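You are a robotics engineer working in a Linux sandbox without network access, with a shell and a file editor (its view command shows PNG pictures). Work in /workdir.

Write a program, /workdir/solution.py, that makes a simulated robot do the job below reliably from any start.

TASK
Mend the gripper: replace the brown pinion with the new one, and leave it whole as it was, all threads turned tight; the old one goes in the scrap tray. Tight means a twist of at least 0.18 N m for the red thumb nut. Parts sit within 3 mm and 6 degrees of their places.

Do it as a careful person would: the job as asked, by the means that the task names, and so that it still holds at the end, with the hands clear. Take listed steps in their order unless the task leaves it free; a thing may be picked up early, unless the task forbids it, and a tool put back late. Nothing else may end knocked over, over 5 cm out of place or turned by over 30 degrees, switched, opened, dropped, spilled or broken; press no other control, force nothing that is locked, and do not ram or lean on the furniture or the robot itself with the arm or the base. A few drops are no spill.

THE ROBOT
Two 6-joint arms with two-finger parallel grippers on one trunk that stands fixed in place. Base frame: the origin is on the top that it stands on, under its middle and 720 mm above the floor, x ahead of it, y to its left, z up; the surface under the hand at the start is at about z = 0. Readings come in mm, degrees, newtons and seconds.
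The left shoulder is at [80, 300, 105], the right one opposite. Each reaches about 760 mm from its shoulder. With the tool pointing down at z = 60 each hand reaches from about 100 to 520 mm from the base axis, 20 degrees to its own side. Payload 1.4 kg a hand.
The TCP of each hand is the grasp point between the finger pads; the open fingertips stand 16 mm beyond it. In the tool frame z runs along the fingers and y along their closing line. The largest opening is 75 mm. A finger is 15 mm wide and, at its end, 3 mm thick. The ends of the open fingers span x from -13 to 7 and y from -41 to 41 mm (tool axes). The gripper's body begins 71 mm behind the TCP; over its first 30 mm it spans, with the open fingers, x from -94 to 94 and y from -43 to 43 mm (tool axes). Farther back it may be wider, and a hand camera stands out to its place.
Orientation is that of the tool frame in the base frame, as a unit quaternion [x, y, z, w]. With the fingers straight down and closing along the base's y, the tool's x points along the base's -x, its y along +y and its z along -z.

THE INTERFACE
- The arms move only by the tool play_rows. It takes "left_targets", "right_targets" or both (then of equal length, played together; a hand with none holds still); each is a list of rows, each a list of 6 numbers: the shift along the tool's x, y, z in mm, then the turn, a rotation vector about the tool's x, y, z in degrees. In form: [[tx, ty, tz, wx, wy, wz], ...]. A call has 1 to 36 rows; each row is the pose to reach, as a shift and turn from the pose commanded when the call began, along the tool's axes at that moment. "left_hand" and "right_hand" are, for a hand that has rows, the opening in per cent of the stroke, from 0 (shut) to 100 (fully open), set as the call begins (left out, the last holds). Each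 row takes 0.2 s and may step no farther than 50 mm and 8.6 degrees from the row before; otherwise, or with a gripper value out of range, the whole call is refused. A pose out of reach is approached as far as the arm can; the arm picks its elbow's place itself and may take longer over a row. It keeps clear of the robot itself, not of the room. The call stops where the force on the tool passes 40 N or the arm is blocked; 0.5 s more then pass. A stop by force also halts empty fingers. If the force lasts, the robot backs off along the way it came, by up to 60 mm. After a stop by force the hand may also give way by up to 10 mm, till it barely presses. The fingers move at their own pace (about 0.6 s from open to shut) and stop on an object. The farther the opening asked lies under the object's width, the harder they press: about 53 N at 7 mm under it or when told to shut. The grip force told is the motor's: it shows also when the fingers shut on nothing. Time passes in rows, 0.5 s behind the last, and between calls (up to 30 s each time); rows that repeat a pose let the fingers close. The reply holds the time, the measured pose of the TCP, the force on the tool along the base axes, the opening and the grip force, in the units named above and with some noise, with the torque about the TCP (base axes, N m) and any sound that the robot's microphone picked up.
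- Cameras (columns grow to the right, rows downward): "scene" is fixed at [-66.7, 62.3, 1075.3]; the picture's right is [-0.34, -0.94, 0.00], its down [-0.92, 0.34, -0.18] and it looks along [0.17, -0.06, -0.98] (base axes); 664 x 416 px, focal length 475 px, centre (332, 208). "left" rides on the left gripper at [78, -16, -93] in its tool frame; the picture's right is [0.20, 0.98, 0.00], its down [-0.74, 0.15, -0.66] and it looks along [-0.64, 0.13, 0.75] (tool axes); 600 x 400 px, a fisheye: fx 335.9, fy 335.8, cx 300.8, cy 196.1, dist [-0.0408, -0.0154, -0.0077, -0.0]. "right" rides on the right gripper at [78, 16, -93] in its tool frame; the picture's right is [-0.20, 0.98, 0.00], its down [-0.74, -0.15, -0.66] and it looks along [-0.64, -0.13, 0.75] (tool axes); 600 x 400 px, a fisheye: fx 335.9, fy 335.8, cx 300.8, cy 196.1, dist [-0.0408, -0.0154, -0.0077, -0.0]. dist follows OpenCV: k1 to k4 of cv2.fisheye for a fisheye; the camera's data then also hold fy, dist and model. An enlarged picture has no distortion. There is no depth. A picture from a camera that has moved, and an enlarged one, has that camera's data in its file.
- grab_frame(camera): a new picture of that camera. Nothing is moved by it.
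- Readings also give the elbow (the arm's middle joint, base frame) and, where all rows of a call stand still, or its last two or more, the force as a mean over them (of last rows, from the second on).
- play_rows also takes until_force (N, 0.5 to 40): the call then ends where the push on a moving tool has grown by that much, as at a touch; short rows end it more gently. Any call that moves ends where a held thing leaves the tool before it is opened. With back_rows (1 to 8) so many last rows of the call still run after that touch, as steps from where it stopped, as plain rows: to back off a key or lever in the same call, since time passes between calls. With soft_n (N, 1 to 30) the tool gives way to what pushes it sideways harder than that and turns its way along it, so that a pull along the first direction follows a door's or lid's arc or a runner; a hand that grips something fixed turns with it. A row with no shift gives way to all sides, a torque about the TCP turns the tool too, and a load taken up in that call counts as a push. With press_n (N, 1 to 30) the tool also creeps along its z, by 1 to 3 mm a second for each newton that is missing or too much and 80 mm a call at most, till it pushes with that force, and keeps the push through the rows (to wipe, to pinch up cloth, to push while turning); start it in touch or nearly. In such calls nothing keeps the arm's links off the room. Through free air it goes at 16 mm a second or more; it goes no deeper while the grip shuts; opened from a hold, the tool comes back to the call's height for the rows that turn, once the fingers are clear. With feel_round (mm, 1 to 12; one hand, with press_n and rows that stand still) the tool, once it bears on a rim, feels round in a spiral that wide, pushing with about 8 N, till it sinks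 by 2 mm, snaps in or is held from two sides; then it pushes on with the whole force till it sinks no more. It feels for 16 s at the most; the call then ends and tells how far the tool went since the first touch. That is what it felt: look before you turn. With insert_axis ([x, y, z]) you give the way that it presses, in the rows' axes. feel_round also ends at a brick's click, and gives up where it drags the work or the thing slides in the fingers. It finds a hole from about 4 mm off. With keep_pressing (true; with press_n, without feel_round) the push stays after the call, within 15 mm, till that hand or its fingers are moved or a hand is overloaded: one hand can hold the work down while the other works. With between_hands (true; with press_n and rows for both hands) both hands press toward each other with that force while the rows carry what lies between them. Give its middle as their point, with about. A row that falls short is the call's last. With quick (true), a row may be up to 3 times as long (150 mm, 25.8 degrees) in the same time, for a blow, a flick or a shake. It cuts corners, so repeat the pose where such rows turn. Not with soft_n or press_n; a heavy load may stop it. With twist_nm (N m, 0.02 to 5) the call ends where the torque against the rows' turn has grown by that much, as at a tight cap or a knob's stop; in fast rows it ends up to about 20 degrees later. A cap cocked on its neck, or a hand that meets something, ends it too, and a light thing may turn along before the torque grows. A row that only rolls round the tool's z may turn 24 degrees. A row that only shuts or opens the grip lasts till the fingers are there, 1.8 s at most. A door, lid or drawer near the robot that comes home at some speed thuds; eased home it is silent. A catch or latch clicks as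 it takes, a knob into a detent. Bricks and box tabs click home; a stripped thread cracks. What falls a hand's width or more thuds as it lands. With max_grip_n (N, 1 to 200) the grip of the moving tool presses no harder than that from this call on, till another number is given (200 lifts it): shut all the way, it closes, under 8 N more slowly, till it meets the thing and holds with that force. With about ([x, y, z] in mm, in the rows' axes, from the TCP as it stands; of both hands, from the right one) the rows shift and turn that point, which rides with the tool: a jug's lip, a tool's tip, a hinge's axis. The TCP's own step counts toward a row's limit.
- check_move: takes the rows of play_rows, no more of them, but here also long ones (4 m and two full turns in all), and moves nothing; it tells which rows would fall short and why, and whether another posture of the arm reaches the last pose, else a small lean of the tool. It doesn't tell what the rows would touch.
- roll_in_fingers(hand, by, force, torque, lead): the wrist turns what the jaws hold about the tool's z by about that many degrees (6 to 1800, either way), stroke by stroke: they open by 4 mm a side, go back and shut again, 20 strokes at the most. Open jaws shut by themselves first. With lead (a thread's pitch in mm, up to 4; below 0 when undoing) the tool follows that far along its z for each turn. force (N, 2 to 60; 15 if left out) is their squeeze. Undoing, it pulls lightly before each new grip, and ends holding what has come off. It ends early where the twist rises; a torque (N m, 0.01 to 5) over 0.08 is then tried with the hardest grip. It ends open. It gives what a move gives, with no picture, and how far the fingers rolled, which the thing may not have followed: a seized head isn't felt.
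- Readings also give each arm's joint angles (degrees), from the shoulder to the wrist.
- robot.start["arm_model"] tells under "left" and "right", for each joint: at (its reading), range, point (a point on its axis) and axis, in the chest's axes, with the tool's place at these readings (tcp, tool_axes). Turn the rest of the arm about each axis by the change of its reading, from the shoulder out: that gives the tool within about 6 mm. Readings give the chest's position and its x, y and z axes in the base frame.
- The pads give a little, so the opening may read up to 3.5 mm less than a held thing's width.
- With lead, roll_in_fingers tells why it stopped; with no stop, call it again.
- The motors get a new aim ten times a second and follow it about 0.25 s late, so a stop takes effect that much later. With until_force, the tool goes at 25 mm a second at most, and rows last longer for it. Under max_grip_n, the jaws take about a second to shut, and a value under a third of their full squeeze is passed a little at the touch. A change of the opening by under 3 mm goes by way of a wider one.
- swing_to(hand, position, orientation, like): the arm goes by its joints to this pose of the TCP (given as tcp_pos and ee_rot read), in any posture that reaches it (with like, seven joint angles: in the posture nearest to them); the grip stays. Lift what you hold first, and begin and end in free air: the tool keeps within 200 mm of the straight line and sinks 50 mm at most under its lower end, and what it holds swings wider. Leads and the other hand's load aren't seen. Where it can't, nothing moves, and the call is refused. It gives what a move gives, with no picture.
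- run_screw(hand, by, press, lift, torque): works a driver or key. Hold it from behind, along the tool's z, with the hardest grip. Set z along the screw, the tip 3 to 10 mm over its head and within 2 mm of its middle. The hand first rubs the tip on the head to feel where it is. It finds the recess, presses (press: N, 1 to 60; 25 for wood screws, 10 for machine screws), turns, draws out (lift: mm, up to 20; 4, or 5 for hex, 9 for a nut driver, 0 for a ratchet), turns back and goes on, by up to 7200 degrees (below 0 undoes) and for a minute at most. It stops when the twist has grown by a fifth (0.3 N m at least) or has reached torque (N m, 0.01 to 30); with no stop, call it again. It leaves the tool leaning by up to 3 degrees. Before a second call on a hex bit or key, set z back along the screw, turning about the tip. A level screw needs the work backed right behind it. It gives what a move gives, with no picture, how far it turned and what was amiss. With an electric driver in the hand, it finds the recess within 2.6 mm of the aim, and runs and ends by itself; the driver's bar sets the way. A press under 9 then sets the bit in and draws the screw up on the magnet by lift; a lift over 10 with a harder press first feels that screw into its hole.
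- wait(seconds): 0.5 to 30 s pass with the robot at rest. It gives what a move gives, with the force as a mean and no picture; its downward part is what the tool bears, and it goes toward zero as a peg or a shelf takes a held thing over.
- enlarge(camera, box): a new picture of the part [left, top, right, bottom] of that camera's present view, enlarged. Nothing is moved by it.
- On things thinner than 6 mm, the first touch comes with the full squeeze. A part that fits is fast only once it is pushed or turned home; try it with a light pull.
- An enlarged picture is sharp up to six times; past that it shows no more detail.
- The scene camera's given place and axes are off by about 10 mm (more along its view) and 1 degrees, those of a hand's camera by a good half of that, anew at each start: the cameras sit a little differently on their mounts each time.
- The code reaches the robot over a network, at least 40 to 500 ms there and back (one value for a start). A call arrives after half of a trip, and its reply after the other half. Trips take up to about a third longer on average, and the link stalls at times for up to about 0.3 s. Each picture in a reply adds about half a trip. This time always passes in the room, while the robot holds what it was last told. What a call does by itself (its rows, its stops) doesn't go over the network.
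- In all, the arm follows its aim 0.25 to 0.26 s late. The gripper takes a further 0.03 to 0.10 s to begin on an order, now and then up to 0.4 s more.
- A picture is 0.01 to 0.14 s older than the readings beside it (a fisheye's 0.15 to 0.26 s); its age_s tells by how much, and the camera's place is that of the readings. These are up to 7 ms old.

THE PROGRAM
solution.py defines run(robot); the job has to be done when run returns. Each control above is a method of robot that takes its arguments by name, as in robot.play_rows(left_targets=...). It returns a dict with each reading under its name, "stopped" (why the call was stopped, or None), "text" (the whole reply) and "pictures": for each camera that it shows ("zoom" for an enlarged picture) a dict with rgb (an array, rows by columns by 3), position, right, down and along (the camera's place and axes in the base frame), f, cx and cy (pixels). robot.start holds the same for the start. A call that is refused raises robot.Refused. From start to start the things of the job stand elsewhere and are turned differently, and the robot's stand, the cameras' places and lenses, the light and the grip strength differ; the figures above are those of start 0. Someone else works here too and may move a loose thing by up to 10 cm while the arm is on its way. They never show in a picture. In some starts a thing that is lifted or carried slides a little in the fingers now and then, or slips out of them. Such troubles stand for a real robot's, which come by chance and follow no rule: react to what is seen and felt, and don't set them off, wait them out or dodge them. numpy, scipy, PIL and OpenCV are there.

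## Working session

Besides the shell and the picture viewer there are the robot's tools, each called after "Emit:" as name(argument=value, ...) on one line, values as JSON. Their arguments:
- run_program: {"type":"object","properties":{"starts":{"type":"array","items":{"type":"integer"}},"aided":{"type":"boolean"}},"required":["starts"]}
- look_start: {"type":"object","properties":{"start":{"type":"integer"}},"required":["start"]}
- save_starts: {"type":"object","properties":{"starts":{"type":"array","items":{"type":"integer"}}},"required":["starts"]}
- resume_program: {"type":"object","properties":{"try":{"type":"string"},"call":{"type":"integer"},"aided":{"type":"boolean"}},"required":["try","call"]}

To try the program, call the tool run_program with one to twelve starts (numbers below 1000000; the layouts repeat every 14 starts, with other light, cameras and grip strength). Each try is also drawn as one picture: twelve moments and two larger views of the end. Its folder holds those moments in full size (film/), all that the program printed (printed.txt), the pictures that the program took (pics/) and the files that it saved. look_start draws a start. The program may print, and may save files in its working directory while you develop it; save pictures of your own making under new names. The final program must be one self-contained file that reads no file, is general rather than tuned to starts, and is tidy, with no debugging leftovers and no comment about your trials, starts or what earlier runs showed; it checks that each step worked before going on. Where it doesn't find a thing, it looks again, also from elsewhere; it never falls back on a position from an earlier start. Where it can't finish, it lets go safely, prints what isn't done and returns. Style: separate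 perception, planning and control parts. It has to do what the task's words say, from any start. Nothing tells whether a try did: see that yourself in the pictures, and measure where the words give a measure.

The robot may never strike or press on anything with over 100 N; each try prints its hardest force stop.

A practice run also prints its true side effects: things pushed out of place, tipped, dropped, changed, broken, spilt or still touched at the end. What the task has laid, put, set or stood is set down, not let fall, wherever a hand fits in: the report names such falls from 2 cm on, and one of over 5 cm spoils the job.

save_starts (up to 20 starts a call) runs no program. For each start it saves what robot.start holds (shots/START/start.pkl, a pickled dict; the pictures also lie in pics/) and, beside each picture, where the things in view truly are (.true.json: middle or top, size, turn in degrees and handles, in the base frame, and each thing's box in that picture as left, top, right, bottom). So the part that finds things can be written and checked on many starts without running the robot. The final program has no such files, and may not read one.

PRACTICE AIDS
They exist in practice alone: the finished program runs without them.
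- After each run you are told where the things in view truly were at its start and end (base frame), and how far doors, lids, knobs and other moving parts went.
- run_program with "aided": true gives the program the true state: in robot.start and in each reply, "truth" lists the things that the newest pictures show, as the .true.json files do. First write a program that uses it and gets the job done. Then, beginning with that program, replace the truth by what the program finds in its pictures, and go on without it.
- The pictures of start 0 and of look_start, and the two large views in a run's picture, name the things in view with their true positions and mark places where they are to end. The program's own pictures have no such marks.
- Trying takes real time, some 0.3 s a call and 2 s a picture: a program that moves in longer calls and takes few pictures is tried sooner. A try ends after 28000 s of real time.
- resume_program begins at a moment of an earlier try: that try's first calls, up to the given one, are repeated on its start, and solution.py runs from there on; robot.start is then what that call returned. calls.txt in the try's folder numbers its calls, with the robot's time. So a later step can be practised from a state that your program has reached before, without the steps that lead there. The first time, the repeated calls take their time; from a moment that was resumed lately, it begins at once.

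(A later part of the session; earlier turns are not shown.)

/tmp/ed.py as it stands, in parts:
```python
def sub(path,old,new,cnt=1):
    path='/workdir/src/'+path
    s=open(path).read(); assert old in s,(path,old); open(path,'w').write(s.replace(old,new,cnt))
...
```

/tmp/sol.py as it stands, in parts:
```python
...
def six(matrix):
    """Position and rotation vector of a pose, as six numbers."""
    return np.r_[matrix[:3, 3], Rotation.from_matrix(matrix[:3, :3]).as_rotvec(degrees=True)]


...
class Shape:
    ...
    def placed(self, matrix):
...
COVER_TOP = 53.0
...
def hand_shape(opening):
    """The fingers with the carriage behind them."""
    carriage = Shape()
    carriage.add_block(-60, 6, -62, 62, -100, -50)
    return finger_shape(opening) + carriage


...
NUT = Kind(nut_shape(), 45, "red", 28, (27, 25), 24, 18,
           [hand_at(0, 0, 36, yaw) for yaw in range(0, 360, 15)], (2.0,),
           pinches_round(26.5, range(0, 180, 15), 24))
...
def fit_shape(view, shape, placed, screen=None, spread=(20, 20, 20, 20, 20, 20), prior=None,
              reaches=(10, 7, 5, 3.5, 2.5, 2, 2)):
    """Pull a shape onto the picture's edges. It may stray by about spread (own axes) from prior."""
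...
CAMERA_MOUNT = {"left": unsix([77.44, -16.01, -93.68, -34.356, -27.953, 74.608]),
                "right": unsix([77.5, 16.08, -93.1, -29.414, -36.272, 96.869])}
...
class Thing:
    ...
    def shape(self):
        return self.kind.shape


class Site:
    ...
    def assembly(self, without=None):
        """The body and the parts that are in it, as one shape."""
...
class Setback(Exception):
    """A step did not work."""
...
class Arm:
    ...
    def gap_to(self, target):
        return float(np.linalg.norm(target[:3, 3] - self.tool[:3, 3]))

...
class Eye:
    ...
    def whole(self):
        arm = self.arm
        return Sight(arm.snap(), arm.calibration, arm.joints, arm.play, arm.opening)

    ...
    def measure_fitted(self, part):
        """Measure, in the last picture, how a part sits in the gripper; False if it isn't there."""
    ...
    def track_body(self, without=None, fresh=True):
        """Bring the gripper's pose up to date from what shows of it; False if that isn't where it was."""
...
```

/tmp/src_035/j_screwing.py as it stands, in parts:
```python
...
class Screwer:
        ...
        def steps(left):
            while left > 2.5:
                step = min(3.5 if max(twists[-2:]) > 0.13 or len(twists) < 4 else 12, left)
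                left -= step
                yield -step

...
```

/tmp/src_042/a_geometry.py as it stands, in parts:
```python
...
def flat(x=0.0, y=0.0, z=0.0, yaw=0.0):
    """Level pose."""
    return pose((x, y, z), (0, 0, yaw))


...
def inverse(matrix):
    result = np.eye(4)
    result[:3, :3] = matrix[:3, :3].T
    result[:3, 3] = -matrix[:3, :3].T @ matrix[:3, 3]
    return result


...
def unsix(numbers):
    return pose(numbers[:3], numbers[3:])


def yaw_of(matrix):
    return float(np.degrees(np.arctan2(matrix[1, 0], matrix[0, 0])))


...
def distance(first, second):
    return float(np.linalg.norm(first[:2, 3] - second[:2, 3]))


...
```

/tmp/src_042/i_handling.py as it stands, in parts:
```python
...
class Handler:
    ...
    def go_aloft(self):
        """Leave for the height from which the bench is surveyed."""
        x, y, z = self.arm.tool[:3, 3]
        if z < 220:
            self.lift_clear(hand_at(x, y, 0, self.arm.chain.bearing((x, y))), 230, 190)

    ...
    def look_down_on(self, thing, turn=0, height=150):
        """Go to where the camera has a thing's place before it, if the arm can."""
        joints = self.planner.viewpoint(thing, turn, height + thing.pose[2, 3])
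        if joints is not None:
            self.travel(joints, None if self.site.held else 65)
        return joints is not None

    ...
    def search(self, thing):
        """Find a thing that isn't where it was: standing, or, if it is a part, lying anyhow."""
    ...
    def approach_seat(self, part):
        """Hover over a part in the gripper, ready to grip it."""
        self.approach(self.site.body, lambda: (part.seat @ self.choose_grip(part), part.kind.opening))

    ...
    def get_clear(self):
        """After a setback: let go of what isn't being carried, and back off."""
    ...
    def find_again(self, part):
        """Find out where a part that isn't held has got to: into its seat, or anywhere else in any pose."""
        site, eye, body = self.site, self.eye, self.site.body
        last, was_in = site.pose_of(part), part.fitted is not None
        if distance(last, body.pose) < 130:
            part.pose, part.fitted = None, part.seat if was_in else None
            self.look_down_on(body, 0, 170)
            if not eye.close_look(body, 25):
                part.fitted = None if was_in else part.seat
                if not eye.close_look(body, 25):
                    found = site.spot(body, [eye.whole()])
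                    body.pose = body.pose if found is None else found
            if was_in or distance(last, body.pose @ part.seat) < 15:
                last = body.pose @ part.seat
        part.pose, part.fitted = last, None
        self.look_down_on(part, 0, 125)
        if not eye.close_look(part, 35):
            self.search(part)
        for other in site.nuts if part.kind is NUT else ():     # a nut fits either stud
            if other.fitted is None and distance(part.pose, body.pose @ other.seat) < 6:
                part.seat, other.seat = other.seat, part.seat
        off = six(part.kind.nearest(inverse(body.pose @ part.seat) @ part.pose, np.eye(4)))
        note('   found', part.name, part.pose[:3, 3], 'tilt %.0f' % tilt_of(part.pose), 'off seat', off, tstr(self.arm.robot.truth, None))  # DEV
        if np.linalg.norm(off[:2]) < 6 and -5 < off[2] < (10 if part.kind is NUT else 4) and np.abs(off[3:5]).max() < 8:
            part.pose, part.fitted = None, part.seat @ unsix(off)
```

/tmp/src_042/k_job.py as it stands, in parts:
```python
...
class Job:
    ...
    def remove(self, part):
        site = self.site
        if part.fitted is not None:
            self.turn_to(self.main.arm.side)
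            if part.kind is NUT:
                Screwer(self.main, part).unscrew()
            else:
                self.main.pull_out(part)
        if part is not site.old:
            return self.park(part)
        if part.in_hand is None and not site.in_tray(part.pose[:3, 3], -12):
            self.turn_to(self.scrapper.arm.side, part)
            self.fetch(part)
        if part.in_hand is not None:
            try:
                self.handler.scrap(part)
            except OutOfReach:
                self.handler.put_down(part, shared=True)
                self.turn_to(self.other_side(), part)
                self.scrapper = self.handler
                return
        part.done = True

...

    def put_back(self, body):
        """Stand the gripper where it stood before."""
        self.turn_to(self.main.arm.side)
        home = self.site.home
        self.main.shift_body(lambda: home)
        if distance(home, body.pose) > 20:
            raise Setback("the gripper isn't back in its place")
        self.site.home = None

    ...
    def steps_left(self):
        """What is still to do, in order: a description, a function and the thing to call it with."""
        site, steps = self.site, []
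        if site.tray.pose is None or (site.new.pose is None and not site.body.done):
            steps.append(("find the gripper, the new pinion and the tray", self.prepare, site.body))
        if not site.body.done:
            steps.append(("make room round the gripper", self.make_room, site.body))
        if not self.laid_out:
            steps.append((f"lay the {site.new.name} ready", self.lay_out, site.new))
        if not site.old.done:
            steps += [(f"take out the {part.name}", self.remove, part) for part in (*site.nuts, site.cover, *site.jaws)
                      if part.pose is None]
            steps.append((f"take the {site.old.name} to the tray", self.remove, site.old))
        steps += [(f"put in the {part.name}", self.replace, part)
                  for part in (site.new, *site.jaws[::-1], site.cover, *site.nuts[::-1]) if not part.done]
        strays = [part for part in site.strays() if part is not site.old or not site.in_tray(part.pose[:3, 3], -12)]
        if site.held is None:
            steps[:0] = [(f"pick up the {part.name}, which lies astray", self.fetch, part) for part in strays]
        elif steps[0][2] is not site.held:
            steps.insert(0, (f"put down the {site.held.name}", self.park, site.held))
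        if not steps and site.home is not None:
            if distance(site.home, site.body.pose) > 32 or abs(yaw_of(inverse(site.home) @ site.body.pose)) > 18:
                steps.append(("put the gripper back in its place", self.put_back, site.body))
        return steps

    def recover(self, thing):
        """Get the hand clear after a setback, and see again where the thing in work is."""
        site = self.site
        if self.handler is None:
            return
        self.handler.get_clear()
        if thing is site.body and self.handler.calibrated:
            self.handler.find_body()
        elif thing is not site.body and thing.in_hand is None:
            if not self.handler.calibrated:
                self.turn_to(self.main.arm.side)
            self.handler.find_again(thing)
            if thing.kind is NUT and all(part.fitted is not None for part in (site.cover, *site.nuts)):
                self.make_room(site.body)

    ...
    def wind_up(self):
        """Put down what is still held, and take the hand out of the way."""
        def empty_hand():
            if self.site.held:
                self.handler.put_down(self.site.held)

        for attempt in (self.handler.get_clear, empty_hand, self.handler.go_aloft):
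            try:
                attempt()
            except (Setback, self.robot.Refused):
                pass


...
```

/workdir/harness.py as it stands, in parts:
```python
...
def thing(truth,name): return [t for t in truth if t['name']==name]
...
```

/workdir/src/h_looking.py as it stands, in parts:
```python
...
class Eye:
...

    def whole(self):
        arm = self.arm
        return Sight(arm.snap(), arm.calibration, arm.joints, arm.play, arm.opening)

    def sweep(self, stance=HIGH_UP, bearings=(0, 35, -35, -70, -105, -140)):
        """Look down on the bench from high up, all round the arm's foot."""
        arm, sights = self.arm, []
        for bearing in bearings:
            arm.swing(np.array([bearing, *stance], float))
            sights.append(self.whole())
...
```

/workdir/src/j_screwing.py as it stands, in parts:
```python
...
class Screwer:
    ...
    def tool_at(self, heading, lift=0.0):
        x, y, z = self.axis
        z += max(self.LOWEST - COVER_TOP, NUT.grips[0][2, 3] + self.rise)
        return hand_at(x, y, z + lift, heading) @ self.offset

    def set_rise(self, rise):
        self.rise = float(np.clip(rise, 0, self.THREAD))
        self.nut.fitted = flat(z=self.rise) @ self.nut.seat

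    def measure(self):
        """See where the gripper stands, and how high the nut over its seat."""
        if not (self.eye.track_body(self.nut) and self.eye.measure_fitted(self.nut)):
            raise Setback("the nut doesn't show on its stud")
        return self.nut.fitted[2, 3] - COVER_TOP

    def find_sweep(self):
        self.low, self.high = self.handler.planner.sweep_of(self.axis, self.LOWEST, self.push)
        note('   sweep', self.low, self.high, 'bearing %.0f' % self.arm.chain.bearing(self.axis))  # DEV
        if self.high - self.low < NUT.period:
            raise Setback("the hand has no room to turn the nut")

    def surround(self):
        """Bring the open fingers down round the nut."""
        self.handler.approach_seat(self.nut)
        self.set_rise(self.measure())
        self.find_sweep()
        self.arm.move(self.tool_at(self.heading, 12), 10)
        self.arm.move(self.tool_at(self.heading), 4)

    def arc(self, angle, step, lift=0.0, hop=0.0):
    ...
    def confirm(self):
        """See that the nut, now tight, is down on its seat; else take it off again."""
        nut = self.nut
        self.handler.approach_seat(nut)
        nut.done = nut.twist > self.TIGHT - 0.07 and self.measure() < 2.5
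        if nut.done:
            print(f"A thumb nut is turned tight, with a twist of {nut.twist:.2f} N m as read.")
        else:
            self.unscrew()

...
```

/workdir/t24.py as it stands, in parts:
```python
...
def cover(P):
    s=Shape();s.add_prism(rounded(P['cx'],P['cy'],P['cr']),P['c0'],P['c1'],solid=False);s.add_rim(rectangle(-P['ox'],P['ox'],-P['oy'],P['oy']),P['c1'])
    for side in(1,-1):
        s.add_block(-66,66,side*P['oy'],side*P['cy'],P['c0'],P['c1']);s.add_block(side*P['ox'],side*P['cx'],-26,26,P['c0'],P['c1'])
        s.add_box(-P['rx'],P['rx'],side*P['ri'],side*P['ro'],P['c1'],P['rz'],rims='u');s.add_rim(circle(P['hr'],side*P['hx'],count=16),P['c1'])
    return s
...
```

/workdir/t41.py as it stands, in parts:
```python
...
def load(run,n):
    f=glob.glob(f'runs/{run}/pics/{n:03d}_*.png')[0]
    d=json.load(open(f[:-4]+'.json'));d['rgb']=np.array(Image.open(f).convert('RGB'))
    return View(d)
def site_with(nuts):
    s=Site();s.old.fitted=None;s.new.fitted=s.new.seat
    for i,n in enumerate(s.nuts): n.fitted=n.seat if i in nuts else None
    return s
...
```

View /tmp/m2.png

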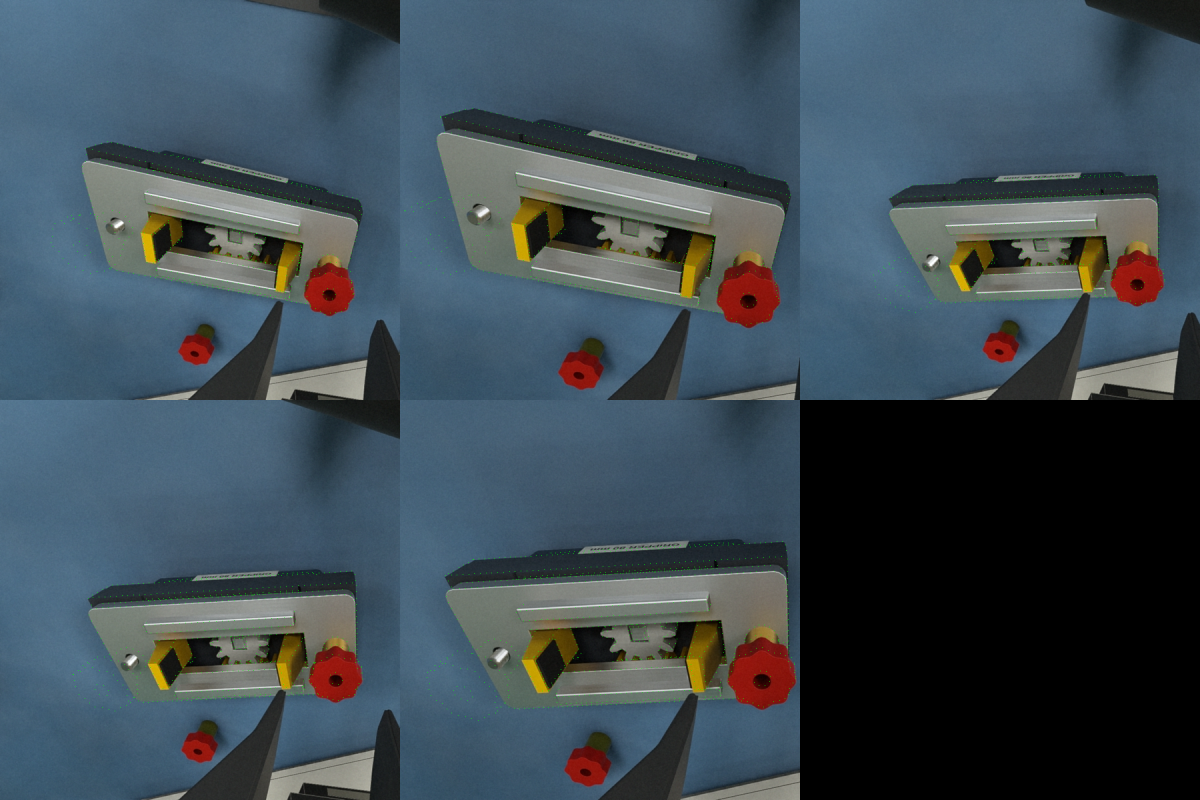

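View /tmp/m179.png

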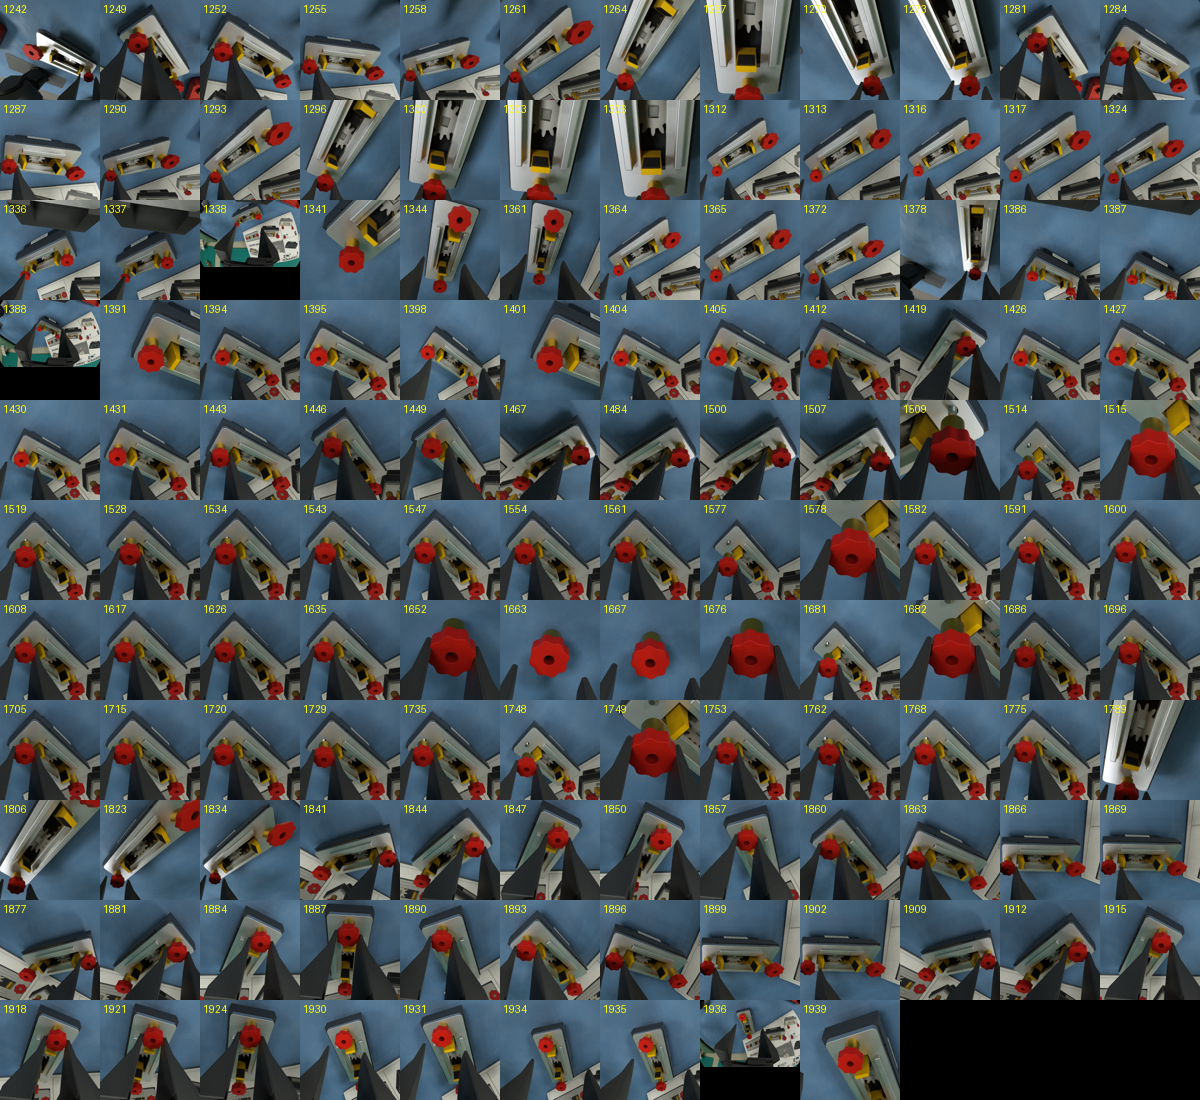

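```bash
cd /workdir && python - <<'E'
import glob,re,numpy as np
pre,post=[],[]
for f in glob.glob('runs/041_start*/log.txt'):
    phase=None;last=None
    for l in open(f):
        if l.startswith('=='): phase=pre if 'take out the thumb' in l else post if 'put in the thumb' in l else None
        m=re.search(r'close gripper s([\d.]+) n\d+ \[(.*)\]',l)
        if m: last=[float(m[1])]+[float(x) for x in m[2].split()]
        m=re.search(r'surprise (\d+)',l)
        if m and last and phase is not None: phase.append(last+[int(m[1])])
        if m: last=None
for n,p in (('pre',pre),('post',post)):
    p=np.array(p);print(n,len(p),'score',np.percentile(p[:,0],[0,10,50]),'|z|',np.percentile(abs(p[:,3]),[50,90,100]),'tilt',np.percentile(np.hypot(p[:,4],p[:,5]),[50,90,100]),'surprise',np.percentile(p[:,7],[50,90,100]))
E
cat > /tmp/e2.py <<'E'
import sys; sys.path.insert(0,'/tmp')
from ed import *
sub('j_screwing.py','''    def measure(self):
        """See where the gripper stands, and how high the nut over its seat."""
        if not (self.eye.track_body(self.nut) and self.eye.measure_fitted(self.nut)):
            raise Setback("the nut doesn't show on its stud")
        return self.nut.fitted[2, 3] - COVER_TOP
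''','''    def measure(self):
        """See where the gripper stands, and how high the nut over its seat; None if they don't show."""
        if self.eye.track_body(self.nut) and self.eye.measure_fitted(self.nut):
            return self.nut.fitted[2, 3] - COVER_TOP
        return None

    def heights(self):
        """Yields the nut's height as seen from over it, then from further off, since one view may mislead."""
        self.handler.approach_seat(self.nut)
        shown = False
        for turn in (None, 0, 60, -60):
            if turn is not None and not self.handler.look_down_on(self.site.body, turn, 160):
                continue
            height = self.measure()
            if height is not None:
                shown = True
                yield height
        if not shown:
            raise Setback("the nut doesn't show on its stud")
''')
sub('j_screwing.py','''        self.handler.approach_seat(self.nut)
        self.set_rise(self.measure())
        self.find_sweep()
''','''        self.set_rise(next(self.heights()))
        if self.arm.gap_to(self.tool_at(self.heading)) > self.handler.HOVER + 15:
            self.handler.approach_seat(self.nut)
        self.find_sweep()
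''')
sub('j_screwing.py','''        self.handler.approach_seat(nut)
        nut.done = nut.twist > self.TIGHT - 0.07 and self.measure() < 2.5
        if nut.done:
''','''        nut.done = nut.twist > self.TIGHT - 0.07 and any(height < 3 for height in self.heights())
        if nut.done:
            nut.fitted = nut.seat @ flat(yaw=yaw_of(inverse(nut.seat) @ nut.fitted))
''')
sub('i_handling.py','''        if np.linalg.norm(off[:2]) < 6 and -5 < off[2] < (10 if part.kind is NUT else 4) and np.abs(off[3:5]).max() < 8:
            part.pose, part.fitted = None, part.seat @ unsix(off)''','''        if part.kind is NUT:
            if np.linalg.norm(off[:2]) < 8 and -9 < off[2] < 12 and np.abs(off[3:5]).max() < (14 if was_in else 8):
                part.pose, part.fitted = None, part.seat @ flat(0, 0, np.clip(off[2], 0, 6), off[5])
        elif np.linalg.norm(off[:2]) < 6 and -5 < off[2] < 4 and np.abs(off[3:5]).max() < 8:
            part.pose, part.fitted = None, part.seat @ unsix(off)''')
sub('k_job.py','''        if not steps and site.home is not None:
            if distance(site.home, site.body.pose) > 32 or abs(yaw_of(inverse(site.home) @ site.body.pose)) > 18:
                steps.append(("put the gripper back in its place", self.put_back, site.body))
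        return steps
''','''        if not steps and self.displaced():
            steps.append(("put the gripper back in its place", self.put_back, site.body))
        return steps
''')
sub('k_job.py','''    def put_back(self, body):
''','''    def whole(self):
        return all(part.fitted is not None for part in (self.site.cover, *self.site.nuts))

    def displaced(self):
        home, body = self.site.home, self.site.body.pose
        return home is not None and (distance(home, body) > 32 or abs(yaw_of(inverse(home) @ body)) > 18)

    def put_back(self, body):
''')
sub('k_job.py','''            if thing.kind is NUT and all(part.fitted is not None for part in (site.cover, *site.nuts)):
''','''            if thing.kind is NUT and self.whole():
''')
sub('k_job.py','''        """Put down what is still held, and take the hand out of the way."""
''','''        """Put down what is still held, stand the gripper back if it is whole, and take the hand out of the way."""
''')
sub('k_job.py','''        for attempt in (self.handler.get_clear, empty_hand, self.handler.go_aloft):
            try:
                attempt()
            except (Setback, self.robot.Refused):
''','''        def stand_back():
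            if self.whole() and self.displaced():
                try:
                    self.put_back(self.site.body)
                finally:
                    self.handler.get_clear()

        for attempt in (self.handler.get_clear, empty_hand, stand_back, lambda: self.handler.go_aloft()):
            try:
                attempt()
            except (Setback, self.robot.Refused, np.linalg.LinAlgError):
''')
E
python /tmp/e2.py; grep -n "measure()" src/*.py; grep -n "def distance" -A4 src/a_geometry.py;  grep -n "class Thing" -A22 src/e_finding.py
```

```text
pre 24 score [0.71  0.743 0.785] |z| [0.41  0.866 1.83 ] tilt [0.19518145 0.42001187 0.58821765] surprise [2.  5.7 7. ]
post 52 score [0.59 0.64 0.75] |z| [0.305 0.837 1.39 ] tilt [0.42381989 1.0352681  1.84010869] surprise [  4.5  28.9 187. ]
src/j_screwing.py:61:            height = self.measure()
66:def distance(first, second):
67-    return float(np.linalg.norm(first[:2, 3] - second[:2, 3]))
68-
69-
70-def tilt_of(matrix):
92:class Thing:
93-    """A thing of the job and what is known of it. A part has a seat in the gripper's frame."""
94-
95-    def __init__(self, name, kind, seat=None, seated=True):
96-        self.name, self.kind, self.seat = name, kind, seat
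97-        self.fitted = seat if seated else None      # in the gripper's frame, while it is in there
98-        self.in_hand = None                         # in the tool frame, while it is held
99-        self.pose = None                            # in the base frame, while it stands by itself
100-        self.width = kind.width                     # between the fingers, as it was last gripped
101-        self.grip = next(iter(kind.grips), None)    # with which it goes into the gripper, or comes out
102-        self.tries = 0                              # to put it in, since it was last gripped
103-        self.twist = 0.0                            # with which it has been turned tight
104-        self.done = False
105-
106-    @property
107-    def shape(self):
108-        return self.kind.shape
109-
110-
111-class Site:
112-    """The things of the job, and a map of what the hand has to keep clear of."""
113-
114-    CELL, ORIGIN, CELLS = 5.0, np.array([-400.0, -1000.0]), (260, 400)
```

```bash
cd /workdir && cat > t52.py <<'E'
from t41 import *
cases={'a':[('043_start182',928,[229.27,-195.39,-14.15,2.81,-1.08,-3.87],'right',[0,1],1),('043_start182',931,[233.34,-197.16,-11.1,-1.95,-0.38,-4.42],'right',[0,1],1)],
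'b':[('043_start179',749,[203.42,213.32,-2.79,1.91,-2.22,-98.28],'left',None,-1),('043_start179',1155,[210.59,217.07,-2.55,2.03,-2.72,-86.93],'left',None,-1)]}[sys.argv[1]]
for run,n,p,side,nuts,sx in cases:
    s=site_with([0,1]);nut=[q for q in s.nuts if q.seat[0,3]*sx>0][0]
    if nuts is None: [q for q in s.nuts if q is not nut][0].fitted=None
    v=load(run,n);hand=hand_shape(42).placed(inverse(CAMERA_MOUNT[side]));g=inverse(v.given)@unsix(p)
    def nuth(b):
        q=max((fit_shape(v,nut.shape,b@nut.seat@flat(0,0,rise,turn),hand,(.15,.15,2,.3,.3,15),reaches=(5,3.5,2.5,2)) for rise in (0,2.4) for turn in (0,15,30)),key=lambda f:f.score)
        return 'nut s%.2f h%.1f'%(q.score,six(inverse(b@nut.seat)@q.placed)[2])
    t0=time.time();cover=s.cover
    for it in range(2):
        rest=s.assembly(cover)
        c=fit_shape(v,cover.shape,g@cover.fitted,hand+rest.placed(g),(2,2,2,2,2,2),reaches=(7,5,3.5,2.5,2,2))
        b=fit_shape(v,rest,c.placed@inverse(cover.seat),hand+cover.shape.placed(c.placed),(1,1,.05,.03,.03,1),reaches=(7,5,3.5,2.5,2,2))
        off=six(inverse(b.placed@cover.seat)@c.placed);cover.fitted=cover.seat@flat(*off[:2],0,off[5])
        f=fit_shape(v,s.assembly(nut),b.placed,hand+nut.shape.placed(b.placed@nut.seat),(2,2,1,.4,.4,2),reaches=(3.5,2.5,2,2));g=f.placed
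        print(run,n,'cover s%.2f'%c.score,six(v.given@c.placed)[3:5],'rest s%.2f'%b.score,'off',off,'full s%.2f'%f.score,six(v.given@g),nuth(g),'%.1fs'%(time.time()-t0))
    g=inverse(v.given)@unsix(p);res=[]
    for dx in (-.6,.6):
      for dy,yaw in ((0,0),(.65,0),(-.65,0),(0,.65),(0,-.65),(.35,.33),(.35,-.33),(-.35,.33),(-.35,-.33)):
        cover.fitted=cover.seat@flat(dx,dy,0,yaw)
        f=fit_shape(v,s.assembly(nut),g@inverse(flat(dx,dy,0,yaw)),hand+nut.shape.placed(g@nut.seat),(2,2,1,.4,.4,2),reaches=(7,5,3.5,2.5,2))
        res.append((f.score,dx,dy,yaw,f.placed))
    res.sort(key=lambda r:-r[0])
    for r in res[:3]: print('    grid s%.2f'%r[0],r[1:4],six(v.given@r[4]),nuth(r[4]))
    print('    worst %.2f'%res[-1][0],'%.1fs'%(time.time()-t0))
E
python t52.py a > /tmp/a.txt & python t52.py b > /tmp/b.txt; wait; cat /tmp/a.txt /tmp/b.txt
```

```text
043_start182 928 cover s0.62 [ 2.4  -1.03] rest s0.47 off [ 0.1  -0.15 -0.01 -0.    0.   -0.05] full s0.63 [ 230.58 -195.75  -13.95    2.42   -0.98   -3.83] nut s0.17 h2.1 0.4s
043_start182 928 cover s0.62 [ 2.4  -1.02] rest s0.48 off [ 0.14 -0.15 -0.01 -0.    0.   -0.05] full s0.63 [ 230.57 -195.74  -13.95    2.42   -0.97   -3.83] nut s0.17 h2.1 0.6s
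    grid s0.69 (0.6, -0.35, -0.33) [ 229.27 -195.54  -14.11    2.3    -1.1    -3.58] nut s0.27 h2.4
    grid s0.69 (0.6, -0.35, 0.33) [ 229.35 -195.29  -14.17    2.55   -1.14   -4.21] nut s0.19 h2.7
    grid s0.69 (-0.6, -0.35, 0.33) [ 229.39 -195.28  -14.18    2.58   -1.19   -4.21] nut s0.20 h2.7
    worst 0.61 2.7s
043_start182 931 cover s0.81 [-1.89 -0.3 ] rest s0.68 off [-0.12 -0.72  0.01 -0.    0.   -0.04] full s0.75 [ 233.4  -196.57  -10.99   -1.85   -0.38   -4.23] nut s0.84 h-0.2 0.2s
043_start182 931 cover s0.81 [-1.89 -0.3 ] rest s0.68 off [-0.13 -0.72  0.01 -0.    0.   -0.03] full s0.74 [ 233.4  -196.57  -10.99   -1.85   -0.38   -4.23] nut s0.84 h-0.2 0.4s
    grid s0.71 (-0.6, -0.65, 0) [ 233.45 -196.6   -11.     -1.83   -0.39   -4.26] nut s0.85 h-0.2
    grid s0.71 (0.6, -0.65, 0) [ 233.37 -196.45  -11.29   -1.79   -0.22   -4.2 ] nut s0.84 h0.2
    grid s0.70 (-0.6, -0.35, 0.33) [ 233.36 -196.52  -11.57   -1.79   -0.04   -4.29] nut s0.84 h0.5
    worst 0.52 1.8s
043_start179 749 cover s0.90 [ 2.03 -1.83] rest s0.63 off [ 0.34 -0.31 -0.01  0.    0.    0.38] full s0.78 [203.52 213.75  -2.66   1.99  -1.85 -98.54] nut s0.92 h0.1 0.3s
043_start179 749 cover s0.89 [ 2.02 -1.83] rest s0.63 off [ 0.34 -0.32 -0.01  0.    0.    0.38] full s0.78 [203.52 213.74  -2.66   1.98  -1.85 -98.55] nut s0.92 h0.1 0.5s
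    grid s0.77 (0.6, -0.35, 0.33) [203.57 213.91  -2.7    2.01  -1.8  -98.49] nut s0.92 h0.1
    grid s0.75 (0.6, 0, 0.65) [203.56 213.76  -2.91   2.15  -2.04 -98.82] nut s0.92 h0.4
    grid s0.74 (0.6, 0, 0) [203.55 213.69  -2.95   2.05  -2.12 -98.26] nut s0.89 h1.3
    worst 0.60 1.9s
043_start179 1155 cover s0.87 [ 1.72 -2.04] rest s0.64 off [-0.27 -0.68  0.    0.01 -0.    0.02] full s0.75 [210.32 217.32  -1.98   1.67  -2.05 -86.85] nut s0.93 h0.3 0.4s
043_start179 1155 cover s0.86 [ 1.71 -2.08] rest s0.63 off [-0.26 -0.66  0.    0.01 -0.    0.01] full s0.75 [210.34 217.3   -2.01   1.67  -2.08 -86.85] nut s0.93 h0.3 0.6s
    grid s0.75 (-0.6, -0.65, 0) [210.46 216.97  -2.17   1.57  -2.26 -86.89] nut s0.93 h0.6
    grid s0.71 (-0.6, -0.35, -0.33) [210.57 216.87  -2.38   1.73  -2.55 -86.62] nut s0.91 h1.7
    grid s0.70 (-0.6, -0.35, 0.33) [210.52 216.88  -2.31   1.8   -2.48 -87.24] nut s0.91 h0.7
    worst 0.56 2.0s
```

```bash
cd /workdir && cat src/h_looking.py && cat t52.py
```

```text
from g_planning import *  # DEV
from harness import trace  # DEV


# =============================================================================
# Control: looking with the hand's camera
# =============================================================================

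class Eye:
    """Takes the pictures and keeps the site up to date with what they show."""

    GOOD, SURE = 0.52, 0.68     # scores: the least of a shape that is truly there, and one that no wrong fit gets
    HIGH_UP, OTHER_WAY = (-30.0, 100, 84, 62, 90), (-20.0, 95, 80, 118, -90)     # all joints but the first

    def __init__(self, arm, site):
        self.arm, self.site = arm, site

    def whole(self):
        arm = self.arm
        return Sight(arm.snap(), arm.calibration, arm.joints, arm.play, arm.opening)

    def sweep(self, stance=HIGH_UP, bearings=(0, 35, -35, -70, -105, -140)):
        """Look down on the bench from high up, all round the arm's foot."""
        arm, sights = self.arm, []
        for bearing in bearings:
            arm.swing(np.array([bearing, *stance], float))
            sights.append(self.whole())
            trace(self, sights[-1].view, 'sweep', sight=sights[-1])  # DEV
        return sights

    def screen(self, without=None):
        """All that may hide a thing, in the camera's frame."""
        arm, held = self.arm, self.site.held
        shape = hand_shape(arm.opening)
        if held not in (None, without):
            shape = shape + held.shape.placed(held.in_hand)
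        shape = shape.placed(arm.tool)
        for other in self.site.standing(without):
            if np.linalg.norm(other.corners.mean(0)[:2] - arm.tool[:2, 3]) < 160:
                shape = shape + other
        return shape.placed(inverse(arm.camera))

    def check_fingers(self, opening):
        """Learn where the camera sits on the hand; False if the fingers don't show clearly."""
        arm = self.arm
        arm.grip(opening)
        arm.pause()
        fingers = finger_shape(arm.opening)
        view = arm.snap(apply(arm.tool, fingers.corners[fingers.corners[:, 2] > -30] * (1, 1.2, 1) + (8, 0, 0)))
        placed = inverse(arm.calibration.mount())
        fit = max((fit_shape(view, fingers, placed @ flat(x, y, z), spread=(9, 9, 9, 0.7, 0.7, 0.7),
                             reaches=(30, 20, 14, 10, 7, 5, 3, 2, 2))
                   for x in (-8, 0, 8) for y in (-8, 0, 8) for z in (-6, 6)), key=lambda fit: fit.score)
        trace(self, view, 'fingers', [(fingers, fit)])  # DEV
        if fit.score > 0.75:
            arm.calibration.learn_fingers(fit)
        return fit.score > 0.75

    def traces(self, part, view):
        arm = self.arm
        hand = hand_shape(arm.opening).placed(inverse(arm.calibration.mount()))
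        return Traces(self.site, part, view, arm.camera, hand)

    def fit_anyhow(self, part, screen):
        """Fit a loose part that may have tumbled, in the last picture; None if it leaves no trace there."""
        site, traces, to_camera = self.site, self.traces(part, self.view), inverse(self.arm.camera)
        camera, (x, y, z) = self.arm.camera[:3, 3], apply(part.pose, part.kind.middle)
        behind = camera + (camera[2] - part.kind.middle[2]) / max(camera[2] - z, 30) * ((x, y, z) - camera)
        place, guesses = traces.place(flat(*behind), 60), []
        if place is not None:
            middle, drop = apply(to_camera @ place, (0, 0, part.kind.middle[2])), camera[2] - part.kind.middle[2]
            for ground in (0, 20, 45, 65) if distance(place, site.body.pose) < 140 else (0, 15):
                guesses += traces.guesses(middle * (1 - ground / drop))
        if distance(part.pose, site.body.pose) < 50 + abs(part.seat[0, 3]):
            for height in np.arange(0, part.kind.catches[0] + 8, 6):
                over_seat = to_camera @ site.body.pose @ flat(z=height) @ part.seat
                guesses += search_shape(self.view, part.shape, over_seat, screen, 15, (-10, 0, 10), 2)
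        return traces.fit(guesses, screen) if guesses else None

    def close_look(self, thing, span=14.0, again=False):
        """Measure a thing that is about where it is thought to be; False if it isn't there."""
        arm, site, kind, shape = self.arm, self.site, thing.kind, self.site.shape_of(thing)
        corners = apply(thing.pose, shape.corners)
        self.view = view = arm.snap(np.vstack([corners + (x, y, 0) for x, y in circle(span, count=4)]))
        screen = self.screen(thing)
        turns = (0, 15, 30) if kind is NUT else (-10, -5, 0, 5, 10)
        fit = identify(view, kind, shape, inverse(arm.camera) @ thing.pose, screen, span, turns, (8, 8, 5, 2, 2, 8))
        trace(self, view, 'close ' + thing.name, [(shape, fit)], thing.pose)  # DEV
        if thing.seat is None:
            merit = fit.score * min(fit.count / 30, 1)
        else:
            merit = merit_of(view, kind, fit, screen)
            other = self.fit_anyhow(thing, screen) if merit < self.SURE else None
            if other is not None and merit_of(view, kind, other, screen) > max(merit, self.GOOD + 0.02) + 0.03:
                fit, merit = other, merit_of(view, kind, other, screen)
                trace(self, view, 'anyhow ' + thing.name, [(shape, fit)], thing.pose)  # DEV
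        note('   merit %.2f colour %.2f' % (merit, colour_share(view, kind, fit.placed, screen)))  # DEV
        if merit < self.GOOD:
            return False
        thing.pose = kind.nearest(self.grounded(thing, fit, screen, again), thing.pose)
        if thing is site.body and site.home is None:
            site.home = thing.pose
        return True

    def grounded(self, thing, fit, screen, again):
        """The pose from a fit, made surer by what the thing rests on; a level one also tells the arm's errors."""
        arm, site, shape = self.arm, self.site, self.site.shape_of(thing)
        seen, level = arm.camera @ fit.placed, None
        floor = TRAY_FLOOR if thing.seat is not None and site.in_tray(seen[:3, 3]) else 0
        if tilt_of(seen) < 10 and (floor or thing is site.tray):
            level = flat(z=floor) @ levelled(seen)
        elif thing is site.body or (tilt_of(seen) < 10 and seen[2, 3] < 22):
            level = arm.calibration.learn_thing(arm.joints, arm.play, fit, 1 if thing is site.body else 5, again)
        if level is not None:
            spread, prior = (5, 5, 1, 0.3, 0.3, 5), inverse(arm.camera) @ level
            return arm.camera @ fit_shape(self.view, shape, fit.placed, screen, spread, prior, (2, 2)).placed
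        gap, sight = apply(seen, shape.corners)[:, 2].min() - floor, seen[:3, 3] - arm.camera[:3, 3]
        return pose(-sight * gap / sight[2]) @ seen if gap < 5 else seen

    def in_view(self, part):
        """Whether enough of a part should show in the last picture to measure it."""
        placed = inverse(self.arm.camera) @ self.site.pose_of(part)
        return len(visible_edges(self.view, part.shape, placed, self.screen(part))[0]) > 40

    def measure_fitted(self, part):
        """Measure, in the last picture, how a part sits in the gripper; False if it isn't there."""
        body = inverse(self.arm.camera) @ self.site.body.pose
        screen = self.screen(part)
        if part.kind is NUT:
            for slack in (0.15, 0.7):
                fit = max((fit_shape(self.view, part.shape, body @ part.seat @ flat(0, 0, rise, turn), screen,
                                     (slack, slack, 2, 2 * slack, 2 * slack, 15), reaches=(5, 3.5, 2.5, 2))
                           for rise in np.arange(0, 8, 1.2) for turn in (0, 15, 30)), key=lambda fit: fit.score)
                if fit.score > self.GOOD + 0.1:
                    break
        else:
            fit = locate_shape(self.view, part.shape, body @ part.fitted, screen, 3, (0,), (2, 2, 3, 2, 2, 8))
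            off = six(inverse(body @ part.seat) @ fit.placed)
            if abs(off[2]) < 1.8 and np.abs(off[3:5]).max() < 3.5:     # it is down, which tells its depth
                fit = fit_shape(self.view, part.shape, fit.placed, screen, (3, 3, 0.15, 0.4, 0.4, 8),
                                body @ part.seat @ flat(*off[:2], 0, off[5]), (2, 2))
        trace(self, self.view, 'fitted ' + part.name, [(part.shape, fit)], self.site.body.pose @ part.seat)  # DEV
        if fit.score < self.GOOD:
            return False
        part.fitted = inverse(body) @ fit.placed
        return True

    def measure_held(self, part, fresh=True):
        """Measure how a part sits in the fingers; False if it doesn't show there."""
        arm = self.arm
        if fresh:
            self.view = arm.snap(apply(arm.tool @ part.in_hand, part.shape.corners * 1.2))
        mount = arm.calibration.mount()
        screen = hand_shape(arm.opening + 1).placed(inverse(mount))
        turns, spread = (-15, 0, 15) if part.kind is NUT else (-5, 0, 5), (3, 3, 3, 3, 3, 6)
        fit = locate_shape(self.view, part.shape, inverse(mount) @ part.in_hand, screen, 5, turns, spread)
        trace(self, self.view, 'held ' + part.name, [(part.shape, fit)], arm.tool @ part.in_hand)  # DEV
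        if fit.score < self.GOOD + 0.05:    # it may have slid or swung
            guesses = [inverse(mount) @ pose((0, 0, PAD + sunk), (0, swung, 0)) @ flat(z=-PAD) @ part.in_hand
                       for sunk in (0, 4) for swung in (0, 10, -10, 22, -22)]
            fits = [locate_shape(self.view, part.shape, guess, screen, 5, turns, spread) for guess in guesses]
            traces = self.traces(part, self.view)
            fits.append(traces.fit(traces.guesses(apply(guesses[0], part.kind.middle)), screen))
            fit = max([fit] + [other for other in fits if self.between_pads(part, mount @ other.placed)],
                      key=lambda other: other.score * min(other.count / 40, 1))
            trace(self, self.view, 'slid ' + part.name, [(part.shape, fit)], arm.tool @ part.in_hand)  # DEV
        if fit.score >= self.GOOD:
            part.in_hand = part.kind.nearest(mount @ fit.placed, part.in_hand)
        return fit.score >= self.GOOD

    def between_pads(self, part, in_hand):
        """Whether a part in this pose would be held by both fingertips."""
        points = apply(in_hand, part.kind.filling)
        pads = [(0, side * self.arm.opening / 2, PAD - 3) for side in (1, -1)]
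        return all(np.linalg.norm(points - pad, axis=1).min() < 11 for pad in pads)

    def track_body(self, without=None, fresh=True):
        """Bring the gripper's pose up to date from what shows of it; False if that isn't where it was."""
        arm, body, shape = self.arm, self.site.body, self.site.assembly(without)
        if fresh:
            points, held = apply(body.pose, shape.corners[shape.corners[:, 2] > 20]), self.site.held
            if held:
                points = np.vstack([points, apply(arm.tool @ held.in_hand, held.shape.corners)])
            self.view = arm.snap(points)
        screen = self.screen(body)
        if without is not None and without.fitted is not None:
            screen = screen + without.shape.placed(inverse(arm.camera) @ body.pose @ without.fitted)
        for span, turns, least in ((4, (-2, 0, 2), self.GOOD - 0.07), (16, range(-15, 16, 3), self.GOOD)):
            fit = locate_shape(self.view, shape, inverse(arm.camera) @ body.pose, screen, span, turns,
                               spread=(2, 2, 1, 0.4, 0.4, 2))
            trace(self, self.view, 'track', [(shape, fit)], body.pose)  # DEV
            if fit.score >= least and fit.count >= 40:
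                body.pose = arm.camera @ fit.placed
                return True
        return False
from t41 import *
cases={'a':[('043_start182',928,[229.27,-195.39,-14.15,2.81,-1.08,-3.87],'right',[0,1],1),('043_start182',931,[233.34,-197.16,-11.1,-1.95,-0.38,-4.42],'right',[0,1],1)],
'b':[('043_start179',749,[203.42,213.32,-2.79,1.91,-2.22,-98.28],'left',None,-1),('043_start179',1155,[210.59,217.07,-2.55,2.03,-2.72,-86.93],'left',None,-1)]}[sys.argv[1]]
for run,n,p,side,nuts,sx in cases:
    s=site_with([0,1]);nut=[q for q in s.nuts if q.seat[0,3]*sx>0][0]
    if nuts is None: [q for q in s.nuts if q is not nut][0].fitted=None
    v=load(run,n);hand=hand_shape(42).placed(inverse(CAMERA_MOUNT[side]));g=inverse(v.given)@unsix(p)
    def nuth(b):
        q=max((fit_shape(v,nut.shape,b@nut.seat@flat(0,0,rise,turn),hand,(.15,.15,2,.3,.3,15),reaches=(5,3.5,2.5,2)) for rise in (0,2.4) for turn in (0,15,30)),key=lambda f:f.score)
        return 'nut s%.2f h%.1f'%(q.score,six(inverse(b@nut.seat)@q.placed)[2])
    t0=time.time();cover=s.cover
    for it in range(2):
        rest=s.assembly(cover)
        c=fit_shape(v,cover.shape,g@cover.fitted,hand+rest.placed(g),(2,2,2,2,2,2),reaches=(7,5,3.5,2.5,2,2))
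        b=fit_shape(v,rest,c.placed@inverse(cover.seat),hand+cover.shape.placed(c.placed),(1,1,.05,.03,.03,1),reaches=(7,5,3.5,2.5,2,2))
        off=six(inverse(b.placed@cover.seat)@c.placed);cover.fitted=cover.seat@flat(*off[:2],0,off[5])
        f=fit_shape(v,s.assembly(nut),b.placed,hand+nut.shape.placed(b.placed@nut.seat),(2,2,1,.4,.4,2),reaches=(3.5,2.5,2,2));g=f.placed
        print(run,n,'cover s%.2f'%c.score,six(v.given@c.placed)[3:5],'rest s%.2f'%b.score,'off',off,'full s%.2f'%f.score,six(v.given@g),nuth(g),'%.1fs'%(time.time()-t0))
    g=inverse(v.given)@unsix(p);res=[]
    for dx in (-.6,.6):
      for dy,yaw in ((0,0),(.65,0),(-.65,0),(0,.65),(0,-.65),(.35,.33),(.35,-.33),(-.35,.33),(-.35,-.33)):
        cover.fitted=cover.seat@flat(dx,dy,0,yaw)
        f=fit_shape(v,s.assembly(nut),g@inverse(flat(dx,dy,0,yaw)),hand+nut.shape.placed(g@nut.seat),(2,2,1,.4,.4,2),reaches=(7,5,3.5,2.5,2))
        res.append((f.score,dx,dy,yaw,f.placed))
    res.sort(key=lambda r:-r[0])
    for r in res[:3]: print('    grid s%.2f'%r[0],r[1:4],six(v.given@r[4]),nuth(r[4]))
    print('    worst %.2f'%res[-1][0],'%.1fs'%(time.time()-t0))
```

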